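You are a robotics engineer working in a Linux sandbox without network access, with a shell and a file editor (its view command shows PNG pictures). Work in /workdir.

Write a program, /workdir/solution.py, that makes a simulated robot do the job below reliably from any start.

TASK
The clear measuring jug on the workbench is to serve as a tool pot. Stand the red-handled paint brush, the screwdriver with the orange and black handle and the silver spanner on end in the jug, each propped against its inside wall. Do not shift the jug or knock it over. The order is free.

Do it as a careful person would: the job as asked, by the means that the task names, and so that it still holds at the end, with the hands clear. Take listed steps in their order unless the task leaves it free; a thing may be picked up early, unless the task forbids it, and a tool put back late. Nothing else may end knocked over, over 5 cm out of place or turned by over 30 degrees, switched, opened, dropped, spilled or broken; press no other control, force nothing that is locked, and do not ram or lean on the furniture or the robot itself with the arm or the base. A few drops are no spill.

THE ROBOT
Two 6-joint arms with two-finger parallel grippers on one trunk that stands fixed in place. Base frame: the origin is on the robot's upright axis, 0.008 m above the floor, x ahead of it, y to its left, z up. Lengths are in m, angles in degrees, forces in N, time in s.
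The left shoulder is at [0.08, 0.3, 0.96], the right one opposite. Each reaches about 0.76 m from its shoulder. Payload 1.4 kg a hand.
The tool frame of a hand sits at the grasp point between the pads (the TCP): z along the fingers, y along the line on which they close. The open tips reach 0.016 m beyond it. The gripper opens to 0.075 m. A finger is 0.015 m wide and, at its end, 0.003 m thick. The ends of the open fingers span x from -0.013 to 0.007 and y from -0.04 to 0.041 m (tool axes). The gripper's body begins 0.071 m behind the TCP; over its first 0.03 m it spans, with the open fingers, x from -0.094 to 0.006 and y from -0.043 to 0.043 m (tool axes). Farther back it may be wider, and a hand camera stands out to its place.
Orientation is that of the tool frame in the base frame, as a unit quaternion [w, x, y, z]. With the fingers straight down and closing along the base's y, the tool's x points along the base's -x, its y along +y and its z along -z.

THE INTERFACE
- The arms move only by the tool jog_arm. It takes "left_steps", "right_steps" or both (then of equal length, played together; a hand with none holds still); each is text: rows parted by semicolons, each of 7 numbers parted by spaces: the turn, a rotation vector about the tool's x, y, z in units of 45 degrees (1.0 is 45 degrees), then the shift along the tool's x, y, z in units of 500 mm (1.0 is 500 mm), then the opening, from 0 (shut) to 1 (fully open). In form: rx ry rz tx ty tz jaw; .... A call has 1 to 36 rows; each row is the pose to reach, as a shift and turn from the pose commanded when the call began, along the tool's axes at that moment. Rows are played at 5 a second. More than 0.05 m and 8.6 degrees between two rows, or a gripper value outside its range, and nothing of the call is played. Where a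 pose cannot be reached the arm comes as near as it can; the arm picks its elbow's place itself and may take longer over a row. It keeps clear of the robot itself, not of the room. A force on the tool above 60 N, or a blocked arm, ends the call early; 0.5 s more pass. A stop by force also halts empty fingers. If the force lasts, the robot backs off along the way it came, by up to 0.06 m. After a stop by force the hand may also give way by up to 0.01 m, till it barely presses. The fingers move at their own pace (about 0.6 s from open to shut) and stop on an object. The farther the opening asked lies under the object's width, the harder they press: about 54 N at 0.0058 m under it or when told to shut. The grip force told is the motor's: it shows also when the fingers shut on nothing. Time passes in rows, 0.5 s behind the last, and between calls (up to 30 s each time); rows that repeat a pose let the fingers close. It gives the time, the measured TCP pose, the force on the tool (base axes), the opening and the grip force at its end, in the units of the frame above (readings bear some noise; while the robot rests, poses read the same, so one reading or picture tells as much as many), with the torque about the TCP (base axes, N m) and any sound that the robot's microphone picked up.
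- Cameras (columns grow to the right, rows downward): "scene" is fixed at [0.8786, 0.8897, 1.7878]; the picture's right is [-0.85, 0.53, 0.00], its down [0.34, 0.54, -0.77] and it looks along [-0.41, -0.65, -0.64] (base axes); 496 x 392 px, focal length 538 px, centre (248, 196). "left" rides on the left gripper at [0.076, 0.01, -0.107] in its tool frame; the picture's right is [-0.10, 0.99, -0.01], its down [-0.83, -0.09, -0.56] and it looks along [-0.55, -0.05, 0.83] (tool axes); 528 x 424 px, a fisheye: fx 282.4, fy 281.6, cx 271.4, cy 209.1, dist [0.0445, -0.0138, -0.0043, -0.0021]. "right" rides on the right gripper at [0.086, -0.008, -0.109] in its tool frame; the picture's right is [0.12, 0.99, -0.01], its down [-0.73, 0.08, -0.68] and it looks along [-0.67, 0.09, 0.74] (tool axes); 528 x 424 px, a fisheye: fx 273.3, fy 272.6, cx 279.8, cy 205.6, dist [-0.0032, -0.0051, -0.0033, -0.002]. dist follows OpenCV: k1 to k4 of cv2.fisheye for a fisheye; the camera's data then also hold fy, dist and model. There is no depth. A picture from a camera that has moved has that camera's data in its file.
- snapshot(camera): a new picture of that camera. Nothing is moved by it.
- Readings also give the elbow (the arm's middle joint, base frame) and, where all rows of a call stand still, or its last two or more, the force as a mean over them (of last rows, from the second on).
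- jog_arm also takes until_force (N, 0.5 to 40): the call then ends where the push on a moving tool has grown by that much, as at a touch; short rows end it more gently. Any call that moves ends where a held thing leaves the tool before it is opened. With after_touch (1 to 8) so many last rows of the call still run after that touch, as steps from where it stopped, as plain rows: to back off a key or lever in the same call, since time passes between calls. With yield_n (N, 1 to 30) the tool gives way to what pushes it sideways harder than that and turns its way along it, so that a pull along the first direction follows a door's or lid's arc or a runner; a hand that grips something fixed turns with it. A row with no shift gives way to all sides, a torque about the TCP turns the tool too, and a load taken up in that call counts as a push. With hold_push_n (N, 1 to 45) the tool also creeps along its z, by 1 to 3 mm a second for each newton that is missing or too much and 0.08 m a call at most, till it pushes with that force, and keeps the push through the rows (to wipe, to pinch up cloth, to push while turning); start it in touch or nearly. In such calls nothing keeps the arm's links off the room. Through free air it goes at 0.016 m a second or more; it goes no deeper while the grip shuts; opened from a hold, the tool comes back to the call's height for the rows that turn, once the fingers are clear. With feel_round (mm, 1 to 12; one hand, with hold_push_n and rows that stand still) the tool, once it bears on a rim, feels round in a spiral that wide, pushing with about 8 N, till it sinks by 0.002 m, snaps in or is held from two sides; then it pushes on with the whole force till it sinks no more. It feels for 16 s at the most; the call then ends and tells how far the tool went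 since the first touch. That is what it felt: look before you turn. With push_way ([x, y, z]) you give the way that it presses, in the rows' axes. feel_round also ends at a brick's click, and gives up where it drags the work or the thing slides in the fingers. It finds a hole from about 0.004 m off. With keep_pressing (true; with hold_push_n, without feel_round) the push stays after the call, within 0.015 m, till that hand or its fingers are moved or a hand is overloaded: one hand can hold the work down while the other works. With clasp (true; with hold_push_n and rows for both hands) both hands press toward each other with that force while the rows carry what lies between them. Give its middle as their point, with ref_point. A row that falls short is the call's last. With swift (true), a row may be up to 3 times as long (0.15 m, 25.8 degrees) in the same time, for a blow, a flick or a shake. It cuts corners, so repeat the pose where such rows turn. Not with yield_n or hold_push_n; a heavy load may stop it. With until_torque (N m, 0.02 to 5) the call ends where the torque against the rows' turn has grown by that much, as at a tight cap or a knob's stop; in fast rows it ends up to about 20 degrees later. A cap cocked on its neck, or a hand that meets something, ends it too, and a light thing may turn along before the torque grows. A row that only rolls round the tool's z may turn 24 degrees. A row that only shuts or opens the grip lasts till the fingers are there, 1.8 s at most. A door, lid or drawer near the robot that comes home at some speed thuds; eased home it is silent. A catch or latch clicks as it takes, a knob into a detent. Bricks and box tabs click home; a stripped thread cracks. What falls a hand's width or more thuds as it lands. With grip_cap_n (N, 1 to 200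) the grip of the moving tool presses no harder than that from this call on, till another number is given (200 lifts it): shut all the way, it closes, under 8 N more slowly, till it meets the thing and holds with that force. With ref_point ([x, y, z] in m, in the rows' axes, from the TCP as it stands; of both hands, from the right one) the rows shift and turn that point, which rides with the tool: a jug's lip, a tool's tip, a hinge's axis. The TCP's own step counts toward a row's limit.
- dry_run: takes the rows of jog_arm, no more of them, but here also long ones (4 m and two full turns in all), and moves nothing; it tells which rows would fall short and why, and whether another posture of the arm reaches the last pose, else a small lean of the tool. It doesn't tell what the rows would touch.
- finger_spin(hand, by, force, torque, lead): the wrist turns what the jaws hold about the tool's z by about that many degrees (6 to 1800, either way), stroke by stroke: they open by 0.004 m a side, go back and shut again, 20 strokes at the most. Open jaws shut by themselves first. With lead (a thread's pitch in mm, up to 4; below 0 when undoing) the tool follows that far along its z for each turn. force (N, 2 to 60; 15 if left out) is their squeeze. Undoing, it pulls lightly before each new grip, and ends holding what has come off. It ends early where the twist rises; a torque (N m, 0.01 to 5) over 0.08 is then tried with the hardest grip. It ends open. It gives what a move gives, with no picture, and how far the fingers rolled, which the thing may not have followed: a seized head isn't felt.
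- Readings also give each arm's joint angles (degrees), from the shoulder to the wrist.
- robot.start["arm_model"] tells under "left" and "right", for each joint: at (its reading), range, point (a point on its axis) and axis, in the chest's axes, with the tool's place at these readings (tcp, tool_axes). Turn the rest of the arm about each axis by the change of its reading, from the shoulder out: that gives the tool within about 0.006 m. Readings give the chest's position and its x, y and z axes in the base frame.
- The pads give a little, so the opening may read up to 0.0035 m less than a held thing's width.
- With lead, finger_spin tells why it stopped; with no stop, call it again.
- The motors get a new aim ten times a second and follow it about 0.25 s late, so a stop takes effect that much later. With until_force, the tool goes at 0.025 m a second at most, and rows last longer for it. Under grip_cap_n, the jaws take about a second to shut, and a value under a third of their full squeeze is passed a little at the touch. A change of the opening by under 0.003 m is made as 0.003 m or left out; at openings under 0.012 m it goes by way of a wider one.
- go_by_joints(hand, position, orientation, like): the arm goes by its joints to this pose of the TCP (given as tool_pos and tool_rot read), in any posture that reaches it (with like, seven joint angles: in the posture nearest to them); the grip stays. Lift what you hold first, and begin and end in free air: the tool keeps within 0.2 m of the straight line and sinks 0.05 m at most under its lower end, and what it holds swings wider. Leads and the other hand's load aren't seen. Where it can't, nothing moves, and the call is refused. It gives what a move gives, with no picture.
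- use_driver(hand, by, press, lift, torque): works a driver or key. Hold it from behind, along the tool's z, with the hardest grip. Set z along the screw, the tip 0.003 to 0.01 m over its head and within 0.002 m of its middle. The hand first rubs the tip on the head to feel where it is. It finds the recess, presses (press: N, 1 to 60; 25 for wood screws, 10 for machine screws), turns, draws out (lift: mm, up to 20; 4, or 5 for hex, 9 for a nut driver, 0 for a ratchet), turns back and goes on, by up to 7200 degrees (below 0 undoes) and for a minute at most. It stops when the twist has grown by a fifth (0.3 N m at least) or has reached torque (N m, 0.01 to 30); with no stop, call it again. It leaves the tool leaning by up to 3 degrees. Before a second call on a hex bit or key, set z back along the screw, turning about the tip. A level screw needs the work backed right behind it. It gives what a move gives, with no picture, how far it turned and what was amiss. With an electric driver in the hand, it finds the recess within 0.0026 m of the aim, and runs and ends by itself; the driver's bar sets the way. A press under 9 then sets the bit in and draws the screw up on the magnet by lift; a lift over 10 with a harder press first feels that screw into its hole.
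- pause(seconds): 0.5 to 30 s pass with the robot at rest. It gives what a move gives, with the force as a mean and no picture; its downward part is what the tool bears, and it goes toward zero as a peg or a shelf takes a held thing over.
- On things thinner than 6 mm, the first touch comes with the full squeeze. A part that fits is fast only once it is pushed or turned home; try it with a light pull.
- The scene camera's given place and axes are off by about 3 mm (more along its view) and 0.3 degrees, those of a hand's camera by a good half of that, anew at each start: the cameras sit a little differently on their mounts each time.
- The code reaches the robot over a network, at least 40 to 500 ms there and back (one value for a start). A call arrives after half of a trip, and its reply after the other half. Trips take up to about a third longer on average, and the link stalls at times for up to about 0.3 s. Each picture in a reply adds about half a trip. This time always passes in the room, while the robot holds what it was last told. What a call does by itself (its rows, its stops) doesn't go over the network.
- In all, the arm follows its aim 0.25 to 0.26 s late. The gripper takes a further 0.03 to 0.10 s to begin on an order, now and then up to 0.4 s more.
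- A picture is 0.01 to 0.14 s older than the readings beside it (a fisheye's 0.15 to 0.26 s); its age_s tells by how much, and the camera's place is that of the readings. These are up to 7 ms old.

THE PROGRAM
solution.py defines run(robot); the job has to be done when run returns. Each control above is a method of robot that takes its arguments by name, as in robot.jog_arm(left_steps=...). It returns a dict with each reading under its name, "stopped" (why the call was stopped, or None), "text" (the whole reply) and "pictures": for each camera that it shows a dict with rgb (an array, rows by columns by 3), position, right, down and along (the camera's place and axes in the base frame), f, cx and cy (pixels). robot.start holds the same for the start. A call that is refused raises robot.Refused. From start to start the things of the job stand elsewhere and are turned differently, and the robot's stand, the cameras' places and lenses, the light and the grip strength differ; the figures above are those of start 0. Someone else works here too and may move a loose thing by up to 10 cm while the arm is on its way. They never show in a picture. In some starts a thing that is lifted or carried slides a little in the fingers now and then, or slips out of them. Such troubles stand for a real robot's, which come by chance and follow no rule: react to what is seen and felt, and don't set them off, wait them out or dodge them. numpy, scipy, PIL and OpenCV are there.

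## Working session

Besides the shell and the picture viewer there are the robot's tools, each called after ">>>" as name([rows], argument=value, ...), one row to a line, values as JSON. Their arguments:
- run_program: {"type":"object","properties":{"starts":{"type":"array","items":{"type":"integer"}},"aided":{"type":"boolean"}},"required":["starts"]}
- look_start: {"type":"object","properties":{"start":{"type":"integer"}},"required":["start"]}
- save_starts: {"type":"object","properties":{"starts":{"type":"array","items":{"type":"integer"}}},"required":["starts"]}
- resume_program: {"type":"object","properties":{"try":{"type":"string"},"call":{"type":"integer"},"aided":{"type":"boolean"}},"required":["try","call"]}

Start 0 reads:
time: 0.0
left_tool_pos: [0.3973, 0.3004, 0.8855]
left_tool_rot: [0.001, 0.0, 1.0, -0.005]
left_ft_force: [0.4, 0.7, 0.0]
left_moment: [0.01, -0.01, -0.02]
left_grip_width: 0.075
left_grip_force: 0.2
left_joint angles: [-0.3, 26.7, 0.0, 93.2, 60.0, 89.4, -0.3]
left_elbow: [0.199, 0.3009, 1.1959]
right_tool_pos: [0.3059, -0.2984, 0.8845]
right_tool_rot: [0.001, -0.003, 1.0, 0.003]
right_ft_force: [0.9, -0.1, -0.3]
right_moment: [0.0, -0.01, -0.03]
right_grip_width: 0.075
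right_grip_force: 0.0
right_joint angles: [0.2, 7.9, 0.0, 118.4, 53.6, 89.6, -0.3]
right_elbow: [0.1159, -0.3, 1.2209]
chest position: [0.0001, -0.0001, 0.96]
chest axes: [[1.0, 0.0, 0.0], [0.0, 1.0, 0.0], [0.0, 0.0, 1.0]]
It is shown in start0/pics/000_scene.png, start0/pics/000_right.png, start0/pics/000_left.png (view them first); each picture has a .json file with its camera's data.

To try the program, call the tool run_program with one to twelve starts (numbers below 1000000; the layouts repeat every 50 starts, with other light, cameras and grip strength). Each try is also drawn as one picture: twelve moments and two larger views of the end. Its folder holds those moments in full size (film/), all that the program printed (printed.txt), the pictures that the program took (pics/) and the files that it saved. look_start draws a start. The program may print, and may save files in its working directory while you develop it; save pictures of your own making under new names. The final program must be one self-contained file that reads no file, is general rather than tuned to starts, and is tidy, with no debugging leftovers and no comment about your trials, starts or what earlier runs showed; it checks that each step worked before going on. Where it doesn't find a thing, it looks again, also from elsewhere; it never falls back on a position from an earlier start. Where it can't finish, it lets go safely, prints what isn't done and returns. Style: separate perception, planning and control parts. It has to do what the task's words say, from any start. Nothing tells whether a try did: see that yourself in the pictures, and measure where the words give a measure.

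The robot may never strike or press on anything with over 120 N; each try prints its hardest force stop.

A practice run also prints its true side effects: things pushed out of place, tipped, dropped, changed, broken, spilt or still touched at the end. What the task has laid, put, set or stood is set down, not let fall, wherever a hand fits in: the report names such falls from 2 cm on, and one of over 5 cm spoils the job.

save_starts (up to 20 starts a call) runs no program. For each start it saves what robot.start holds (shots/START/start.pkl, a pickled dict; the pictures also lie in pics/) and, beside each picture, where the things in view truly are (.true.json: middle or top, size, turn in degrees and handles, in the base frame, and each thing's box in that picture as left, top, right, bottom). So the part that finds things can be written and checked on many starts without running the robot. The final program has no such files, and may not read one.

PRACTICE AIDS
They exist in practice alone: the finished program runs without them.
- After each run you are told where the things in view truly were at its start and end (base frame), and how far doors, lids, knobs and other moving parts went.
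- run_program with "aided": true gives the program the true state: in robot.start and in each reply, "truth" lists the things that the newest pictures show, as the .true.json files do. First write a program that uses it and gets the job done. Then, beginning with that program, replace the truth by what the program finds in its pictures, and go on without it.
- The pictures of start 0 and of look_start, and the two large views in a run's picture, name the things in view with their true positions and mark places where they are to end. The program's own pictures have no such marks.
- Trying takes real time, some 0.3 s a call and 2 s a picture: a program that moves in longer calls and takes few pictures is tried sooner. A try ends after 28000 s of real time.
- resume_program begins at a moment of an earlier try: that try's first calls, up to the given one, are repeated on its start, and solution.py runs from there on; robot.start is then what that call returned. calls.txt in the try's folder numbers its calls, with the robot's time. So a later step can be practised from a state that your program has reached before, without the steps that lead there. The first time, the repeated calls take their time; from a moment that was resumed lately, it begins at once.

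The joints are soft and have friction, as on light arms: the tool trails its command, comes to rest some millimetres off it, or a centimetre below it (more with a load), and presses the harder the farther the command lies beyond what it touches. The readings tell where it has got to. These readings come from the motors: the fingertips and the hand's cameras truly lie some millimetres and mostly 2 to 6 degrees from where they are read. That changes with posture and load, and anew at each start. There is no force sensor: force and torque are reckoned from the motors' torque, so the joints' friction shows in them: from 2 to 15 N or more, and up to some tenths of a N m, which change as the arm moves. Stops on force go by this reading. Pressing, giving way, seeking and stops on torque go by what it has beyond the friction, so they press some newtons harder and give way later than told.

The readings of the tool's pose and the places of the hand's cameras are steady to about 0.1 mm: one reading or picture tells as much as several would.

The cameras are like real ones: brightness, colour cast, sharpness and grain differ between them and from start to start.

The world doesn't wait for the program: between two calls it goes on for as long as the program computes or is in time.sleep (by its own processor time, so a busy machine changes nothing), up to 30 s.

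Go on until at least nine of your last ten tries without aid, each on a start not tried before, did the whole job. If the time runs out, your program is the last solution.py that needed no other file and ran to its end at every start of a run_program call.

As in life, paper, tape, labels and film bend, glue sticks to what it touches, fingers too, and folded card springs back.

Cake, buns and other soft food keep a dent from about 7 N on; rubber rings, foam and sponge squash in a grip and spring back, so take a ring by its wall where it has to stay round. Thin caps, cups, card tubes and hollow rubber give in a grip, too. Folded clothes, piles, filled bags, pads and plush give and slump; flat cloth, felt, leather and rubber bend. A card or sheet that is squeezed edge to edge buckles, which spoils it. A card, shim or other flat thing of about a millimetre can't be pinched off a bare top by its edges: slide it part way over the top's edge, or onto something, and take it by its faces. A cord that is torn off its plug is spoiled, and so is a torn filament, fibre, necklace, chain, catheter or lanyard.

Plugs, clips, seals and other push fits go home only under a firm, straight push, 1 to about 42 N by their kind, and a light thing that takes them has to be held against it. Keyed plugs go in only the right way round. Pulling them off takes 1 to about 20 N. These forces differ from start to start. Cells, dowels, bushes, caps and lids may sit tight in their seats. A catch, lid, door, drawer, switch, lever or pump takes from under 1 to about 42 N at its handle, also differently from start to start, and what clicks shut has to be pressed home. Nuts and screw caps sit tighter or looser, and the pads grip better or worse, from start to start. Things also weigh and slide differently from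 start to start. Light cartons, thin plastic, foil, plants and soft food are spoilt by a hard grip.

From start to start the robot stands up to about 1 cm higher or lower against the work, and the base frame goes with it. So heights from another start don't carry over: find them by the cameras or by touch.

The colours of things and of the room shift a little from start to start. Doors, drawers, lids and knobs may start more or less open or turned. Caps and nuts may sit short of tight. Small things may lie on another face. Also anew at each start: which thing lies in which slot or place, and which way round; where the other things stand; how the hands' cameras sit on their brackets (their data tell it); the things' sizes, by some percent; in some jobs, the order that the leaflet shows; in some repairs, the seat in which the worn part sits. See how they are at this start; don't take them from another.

```bash
cd /workdir; ls -laR . | head -50; cat start0/pics/*.json; nproc; free -g; python3 -c "import cv2,scipy,numpy;print(cv2.__version__,scipy.__version__,numpy.__version__)"; pip list 2>/dev/null
```

```text
.:
total 16
drwxr-xr-x  4 agent agent 4096 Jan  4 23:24 .
drwxr-xr-x 22 root  root  4096 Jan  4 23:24 ..
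drwxr-xr-x  2 agent agent 4096 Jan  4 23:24 pics
drwxr-xr-x  3 agent agent 4096 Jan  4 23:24 start0

./pics:
total 8
drwxr-xr-x 2 agent agent 4096 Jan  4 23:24 .
drwxr-xr-x 4 agent agent 4096 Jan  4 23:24 ..

./start0:
total 12
drwxr-xr-x 3 agent agent 4096 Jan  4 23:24 .
drwxr-xr-x 4 agent agent 4096 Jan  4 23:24 ..
drwxr-xr-x 2 agent agent 4096 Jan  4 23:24 pics

./start0/pics:
total 940
drwxr-xr-x 2 agent agent   4096 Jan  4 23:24 .
drwxr-xr-x 3 agent agent   4096 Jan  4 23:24 ..
-rw-r--r-- 1 agent agent    275 Jan  1  1970 000_left.json
-rw-r--r-- 1 agent agent 346612 Jan  1  1970 000_left.png
-rw-r--r-- 1 agent agent    276 Jan  1  1970 000_right.json
-rw-r--r-- 1 agent agent 281566 Jan  1  1970 000_right.png
-rw-r--r-- 1 agent agent    197 Jan  1  1970 000_scene.json
-rw-r--r-- 1 agent agent 307250 Jan  1  1970 000_scene.png
{"position": [0.3215, 0.3126, 0.9929], "right": [0.1039, 0.9946, 0.002], "down": [0.8244, -0.0873, 0.5593], "along": [0.5564, -0.0564, -0.829], "f": 282.4, "cx": 271.4, "cy": 209.1, "fy": 281.6, "dist": [0.0445, -0.0138, -0.0043, -0.0021], "model": "fisheye", "age_s": 0.177}{"position": [0.2204, -0.3064, 0.9938], "right": [-0.1297, 0.9913, 0.0182], "down": [0.7294, 0.083, 0.6791], "along": [0.6718, 0.1013, -0.7338], "f": 273.3, "cx": 279.8, "cy": 205.6, "fy": 272.6, "dist": [-0.0032, -0.0051, -0.0033, -0.002], "model": "fisheye", "age_s": 0.186}{"position": [0.8786, 0.8897, 1.7878], "right": [-0.8488, 0.5288, 0.0], "down": [0.3375, 0.5418, -0.7698], "along": [-0.407, -0.6533, -0.6383], "f": 538.5, "cx": 248.0, "cy": 196.0, "age_s": 0.043}2
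               total        used        free      shared  buff/cache   available
Mem:               3           0           3           0           0           3
Swap:              0           0           0
4.12.0 1.16.1 2.3.5
```

View /workdir/start0/pics/000_scene.png

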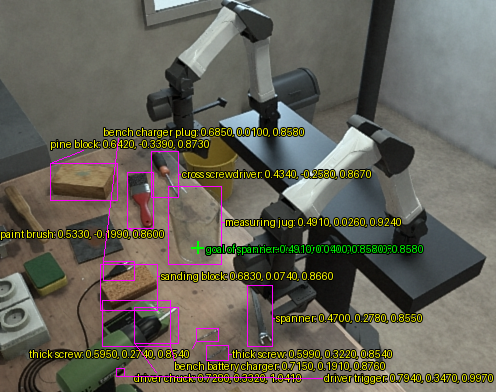

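View /workdir/start0/pics/000_right.png

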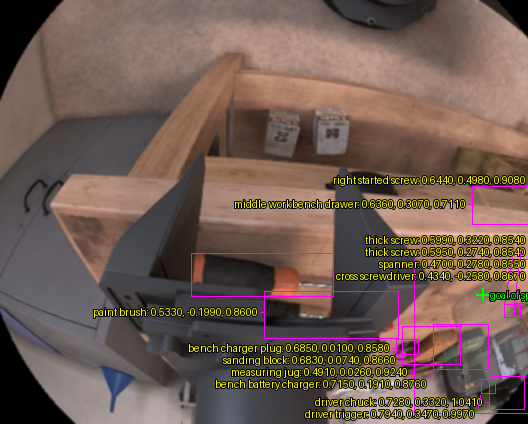

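View /workdir/start0/pics/000_left.png

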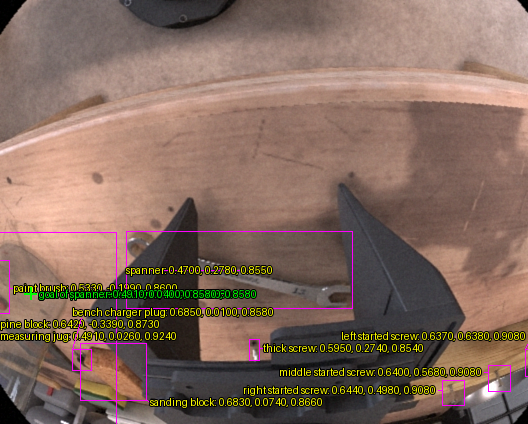

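>>> save_starts(starts=[0,1,2,3,4,5,6,7,8,9,10,11,12,13,14,15,16,17,18,19])

```text
shots/0: start.pkl, pics/000_scene.true.json, pics/000_right.true.json, pics/000_left.true.json
shots/1: start.pkl, pics/000_scene.true.json, pics/000_right.true.json, pics/000_left.true.json
shots/2: start.pkl, pics/000_scene.true.json, pics/000_right.true.json, pics/000_left.true.json
shots/3: start.pkl, pics/000_scene.true.json, pics/000_right.true.json, pics/000_left.true.json
shots/4: start.pkl, pics/000_scene.true.json, pics/000_right.true.json, pics/000_left.true.json
shots/5: start.pkl, pics/000_scene.true.json, pics/000_right.true.json, pics/000_left.true.json
shots/6: start.pkl, pics/000_scene.true.json, pics/000_right.true.json, pics/000_left.true.json
shots/7: start.pkl, pics/000_scene.true.json, pics/000_right.true.json, pics/000_left.true.json
shots/8: start.pkl, pics/000_scene.true.json, pics/000_right.true.json, pics/000_left.true.json
shots/9: start.pkl, pics/000_scene.true.json, pics/000_right.true.json, pics/000_left.true.json
shots/10: start.pkl, pics/000_scene.true.json, pics/000_right.true.json, pics/000_left.true.json
shots/11: start.pkl, pics/000_scene.true.json, pics/000_right.true.json, pics/000_left.true.json
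shots/12: start.pkl, pics/000_scene.true.json, pics/000_right.true.json, pics/000_left.true.json
shots/13: start.pkl, pics/000_scene.true.json, pics/000_right.true.json, pics/000_left.true.json
shots/14: start.pkl, pics/000_scene.true.json, pics/000_right.true.json, pics/000_left.true.json
shots/15: start.pkl, pics/000_scene.true.json, pics/000_right.true.json, pics/000_left.true.json
shots/16: start.pkl, pics/000_scene.true.json, pics/000_right.true.json, pics/000_left.true.json
shots/17: start.pkl, pics/000_scene.true.json, pics/000_right.true.json, pics/000_left.true.json
shots/18: start.pkl, pics/000_scene.true.json, pics/000_right.true.json, pics/000_left.true.json
shots/19: start.pkl, pics/000_scene.true.json, pics/000_right.true.json, pics/000_left.true.json
```

```bash
cd /workdir; ls shots/0 shots/0/pics; cat shots/0/pics/000_scene.true.json; python3 -c "
import pickle
d=pickle.load(open('shots/0/start.pkl','rb'))
for k,v in d.items():
    if k=='pictures':
        for c,p in v.items(): print(c,{a:(b if a!='rgb' else b.shape) for a,b in p.items()})
    else: print(k,repr(v))
"
```

```text
shots/0:
pics
start.pkl

shots/0/pics:
000_left.json
000_left.png
000_left.true.json
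000_right.json
000_right.png
000_right.true.json
000_scene.json
000_scene.png
000_scene.true.json
{"time_s": 0.0, "things": [{"name": "paint brush", "centre": [0.533, -0.199, 0.86], "size": [0.22, 0.051, 0.017], "yaw": -105.0, "tilt": 0, "foot_top_z": [0.851, 0.868], "handles": [[0.55, -0.137, 0.859]], "box": [127, 172, 153, 228]}, {"name": "measuring jug", "centre": [0.491, 0.026, 0.924], "size": [0.173, 0.12, 0.145], "yaw": -90.0, "tilt": 0, "foot_top_z": [0.851, 0.996], "handles": [[0.492, -0.055, 0.931]], "box": [168, 186, 221, 264]}, {"name": "cross screwdriver", "centre": [0.434, -0.258, 0.867], "size": [0.204, 0.034, 0.031], "yaw": 83.0, "tilt": 0, "foot_top_z": [0.851, 0.882], "handles": [[0.427, -0.314, 0.866]], "box": [151, 151, 178, 197]}, {"name": "spanner", "centre": [0.47, 0.278, 0.855], "size": [0.174, 0.03, 0.009], "yaw": 68.0, "tilt": 1, "foot_top_z": [0.85, 0.861], "handles": [[0.471, 0.278, 0.855]], "box": [247, 285, 272, 346]}, {"name": "thick screw", "centre": [0.595, 0.274, 0.854], "size": [0.05, 0.01, 0.008], "yaw": -2.0, "tilt": 3, "foot_top_z": [0.849, 0.86], "box": [196, 328, 218, 341]}, {"name": "thick screw", "centre": [0.599, 0.322, 0.854], "size": [0.05, 0.01, 0.008], "yaw": 2.0, "tilt": 3, "foot_top_z": [0.849, 0.86], "box": [206, 345, 228, 360]}, {"name": "middle workbench drawer", "centre": [0.636, 0.307, 0.711], "handles": [[0.376, 0.296, 0.736]], "moves": "slides", "axis": [-1.0, -0.04, 0.0], "now": 0.0, "shut_open": [0.0, 0.515]}, {"name": "right started screw", "centre": [0.644, 0.498, 0.908], "moves": "slides", "axis": [0.0, 0.0, -1.0], "now": 0.0, "shut_open": [0.0, 0.022]}, {"name": "bench battery charger", "centre": [0.715, 0.191, 0.876], "size": [0.086, 0.131, 0.05], "yaw": -79.0, "tilt": 0, "foot_top_z": [0.851, 0.901], "box": [102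, 300, 170, 346]}, {"name": "pine block", "centre": [0.642, -0.339, 0.873], "size": [0.15, 0.09, 0.044], "yaw": -40.0, "tilt": 0, "foot_top_z": [0.851, 0.895], "box": [50, 163, 117, 200]}, {"name": "middle started screw", "centre": [0.64, 0.568, 0.908], "moves": "slides", "axis": [0.0, 0.0, -1.0], "now": 0.0, "shut_open": [0.0, 0.022]}, {"name": "sanding block", "centre": [0.683, 0.074, 0.866], "size": [0.11, 0.062, 0.03], "yaw": 3.0, "tilt": 0, "foot_top_z": [0.851, 0.881], "box": [100, 264, 157, 310]}, {"name": "driver chuck", "centre": [0.728, 0.332, 1.041], "moves": "turns", "axis": [-0.97, -0.22, 0.0], "pivot": [0.733, 0.333, 1.041], "now": 0.0, "shut_open": [0.0, 360.0], "box": [134, 307, 178, 343]}, {"name": "bench charger plug", "centre": [0.685, 0.01, 0.858], "size": [0.035, 0.014, 0.075], "yaw": -83.0, "tilt": 90, "foot_top_z": [0.851, 0.865], "box": [103, 261, 134, 280]}, {"name": "left started screw", "centre": [0.637, 0.638, 0.908], "moves": "slides", "axis": [0.0, 0.0, -1.0], "now": 0.0, "shut_open": [0.0, 0.022]}, {"name": "driver trigger", "centre": [0.794, 0.347, 0.997], "moves": "slides", "axis": [0.97, 0.22, 0.0], "now": -0.0, "shut_open": [0.0, 0.007], "box": [116, 368, 124, 376]}]}stopped None
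text 'time: 0.0\nleft_tool_pos: [0.3973, 0.3004, 0.8855]\nleft_tool_rot: [0.001, 0.0, 1.0, -0.005]\nleft_ft_force: [0.4, 0.7, 0.0]\nleft_moment: [0.01, -0.01, -0.02]\nleft_grip_width: 0.075\nleft_grip_force: 0.2\nleft_joint angles: [-0.3, 26.7, 0.0, 93.2, 60.0, 89.4, -0.3]\nleft_elbow: [0.199, 0.3009, 1.1959]\nright_tool_pos: [0.3059, -0.2984, 0.8845]\nright_tool_rot: [0.001, -0.003, 1.0, 0.003]\nright_ft_force: [0.9, -0.1, -0.3]\nright_moment: [0.0, -0.01, -0.03]\nright_grip_width: 0.075\nright_grip_force: 0.0\nright_joint angles: [0.2, 7.9, 0.0, 118.4, 53.6, 89.6, -0.3]\nright_elbow: [0.1159, -0.3, 1.2209]\nchest position: [0.0001, -0.0001, 0.96]\nchest axes: [[1.0, 0.0, 0.0], [0.0, 1.0, 0.0], [0.0, 0.0, 1.0]]'
time 0.0
left_tool_pos [0.3973, 0.3004, 0.8855]
left_tool_rot [0.001, 0.0, 1.0, -0.005]
left_ft_force [0.4, 0.7, 0.0]
left_moment [0.01, -0.01, -0.02]
left_grip_width 0.075
left_grip_force 0.2
left_joint angles [-0.3, 26.7, 0.0, 93.2, 60.0, 89.4, -0.3]
left_elbow [0.199, 0.3009, 1.1959]
right_tool_pos [0.3059, -0.2984, 0.8845]
right_tool_rot [0.001, -0.003, 1.0, 0.003]
right_ft_force [0.9, -0.1, -0.3]
right_moment [0.0, -0.01, -0.03]
right_grip_width 0.075
right_grip_force 0.0
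right_joint angles [0.2, 7.9, 0.0, 118.4, 53.6, 89.6, -0.3]
right_elbow [0.1159, -0.3, 1.2209]
chest position [0.0001, -0.0001, 0.96]
chest axes [[1.0, 0.0, 0.0], [0.0, 1.0, 0.0], [0.0, 0.0, 1.0]]
scene {'position': array([0.8786, 0.8897, 1.7878]), 'right': array([-0.8488,  0.5288,  0.    ]), 'down': array([ 0.3375,  0.5418, -0.7698]), 'along': array([-0.407 , -0.6533, -0.6383]), 'f': 538.5, 'cx': 248.0, 'cy': 196.0, 'age_s': 0.043, 'rgb': (392, 496, 3)}
right {'position': array([ 0.2204, -0.3064,  0.9938]), 'right': array([-0.1297,  0.9913,  0.0182]), 'down': array([0.7294, 0.083 , 0.6791]), 'along': array([ 0.6718,  0.1013, -0.7338]), 'f': 273.3, 'cx': 279.8, 'cy': 205.6, 'fy': 272.6, 'dist': array([-0.0032, -0.0051, -0.0033, -0.002 ]), 'model': 'fisheye', 'age_s': 0.186, 'rgb': (424, 528, 3)}
left {'position': array([0.3215, 0.3126, 0.9929]), 'right': array([0.1039, 0.9946, 0.002 ]), 'down': array([ 0.8244, -0.0873,  0.5593]), 'along': array([ 0.5564, -0.0564, -0.829 ]), 'f': 282.4, 'cx': 271.4, 'cy': 209.1, 'fy': 281.6, 'dist': array([ 0.0445, -0.0138, -0.0043, -0.0021]), 'model': 'fisheye', 'age_s': 0.177, 'rgb': (424, 528, 3)}
arm_model {'left': {'at': [-0.31, 26.67, 0.0, 93.25, 59.97, 89.4, -0.33], 'range': [[-148.0, 173.0], [-88.0, 118.0], [0.0, 0.0], [2.0, 175.0], [-88.0, 88.0], [2.0, 178.0], [-118.0, 118.0]], 'point': [[0.06, 0.3, -0.0409], [0.08, 0.3001, 0.0], [0.08, 0.3001, 0.0], [0.1985, 0.3007, 0.2359], [0.4408, 0.302, 0.1657], [0.4804, 0.3023, 0.0918], [0.441, 0.3017, 0.0564]], 'axis': [[0.0, 0.0, -1.0], [-0.0054, 1.0, 0.0], [0.0, 0.0, 0.0], [-0.0054, 1.0, 0.0], [-0.0054, 1.0, 0.0], [1.0, 0.0054, 0.0018], [-0.0019, 0.0105, 0.9999]], 'slides': [False, False, False, False, False, False, False], 'tcp': [0.3972, 0.3003, -0.0747], 'tool_axes': [[-1.0, 0.0003, -0.0019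], [0.0003, 0.9999, -0.0105], [0.0019, -0.0105, -0.9999]]}, 'right': {'at': [0.16, 7.92, 0.0, 118.36, 53.59, 89.59, -0.25], 'range': [[-148.0, 173.0], [-88.0, 118.0], [0.0, 0.0], [2.0, 175.0], [-88.0, 88.0], [2.0, 178.0], [-118.0, 118.0]], 'point': [[0.06, -0.3, -0.0409], [0.08, -0.2999, 0.0], [0.08, -0.2999, 0.0], [0.1164, -0.2998, 0.2615], [0.3494, -0.2992, 0.1649], [0.3891, -0.2991, 0.091], [0.3496, -0.2989, 0.0556]], 'axis': [[0.0, 0.0, 1.0], [-0.0028, 1.0, 0.0], [0.0, 0.0, 0.0], [-0.0028, 1.0, 0.0], [-0.0028, 1.0, 0.0], [-1.0, -0.0028, -0.0023], [0.0023, 0.0071, -1.0]], 'slides': [False, False, False, False, False, False, False], 'tcp': [0.306, -0.2983, -0.0755], 'tool_axes': [[-1.0, -0.0072, -0.0024], [-0.0073, 0.9999, 0.0071], [0.0023, 0.0071, -1.0]]}}
```

>>> save_starts(starts=[20,21,22,23,24,25,26,27,28,29,30,31,32,33,34,35,36,37,38,39])

```text
shots/20: start.pkl, pics/000_scene.true.json, pics/000_right.true.json, pics/000_left.true.json
shots/21: start.pkl, pics/000_scene.true.json, pics/000_right.true.json, pics/000_left.true.json
shots/22: start.pkl, pics/000_scene.true.json, pics/000_right.true.json, pics/000_left.true.json
shots/23: start.pkl, pics/000_scene.true.json, pics/000_right.true.json, pics/000_left.true.json
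shots/24: start.pkl, pics/000_scene.true.json, pics/000_right.true.json, pics/000_left.true.json
shots/25: start.pkl, pics/000_scene.true.json, pics/000_right.true.json, pics/000_left.true.json
shots/26: start.pkl, pics/000_scene.true.json, pics/000_right.true.json, pics/000_left.true.json
shots/27: start.pkl, pics/000_scene.true.json, pics/000_right.true.json, pics/000_left.true.json
shots/28: start.pkl, pics/000_scene.true.json, pics/000_right.true.json, pics/000_left.true.json
shots/29: start.pkl, pics/000_scene.true.json, pics/000_right.true.json, pics/000_left.true.json
shots/30: start.pkl, pics/000_scene.true.json, pics/000_right.true.json, pics/000_left.true.json
shots/31: start.pkl, pics/000_scene.true.json, pics/000_right.true.json, pics/000_left.true.json
shots/32: start.pkl, pics/000_scene.true.json, pics/000_right.true.json, pics/000_left.true.json
shots/33: start.pkl, pics/000_scene.true.json, pics/000_right.true.json, pics/000_left.true.json
shots/34: start.pkl, pics/000_scene.true.json, pics/000_right.true.json, pics/000_left.true.json
shots/35: start.pkl, pics/000_scene.true.json, pics/000_right.true.json, pics/000_left.true.json
shots/36: start.pkl, pics/000_scene.true.json, pics/000_right.true.json, pics/000_left.true.json
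shots/37: start.pkl, pics/000_scene.true.json, pics/000_right.true.json, pics/000_left.true.json
shots/38: start.pkl, pics/000_scene.true.json, pics/000_right.true.json, pics/000_left.true.json
shots/39: start.pkl, pics/000_scene.true.json, pics/000_right.true.json, pics/000_left.true.json
```

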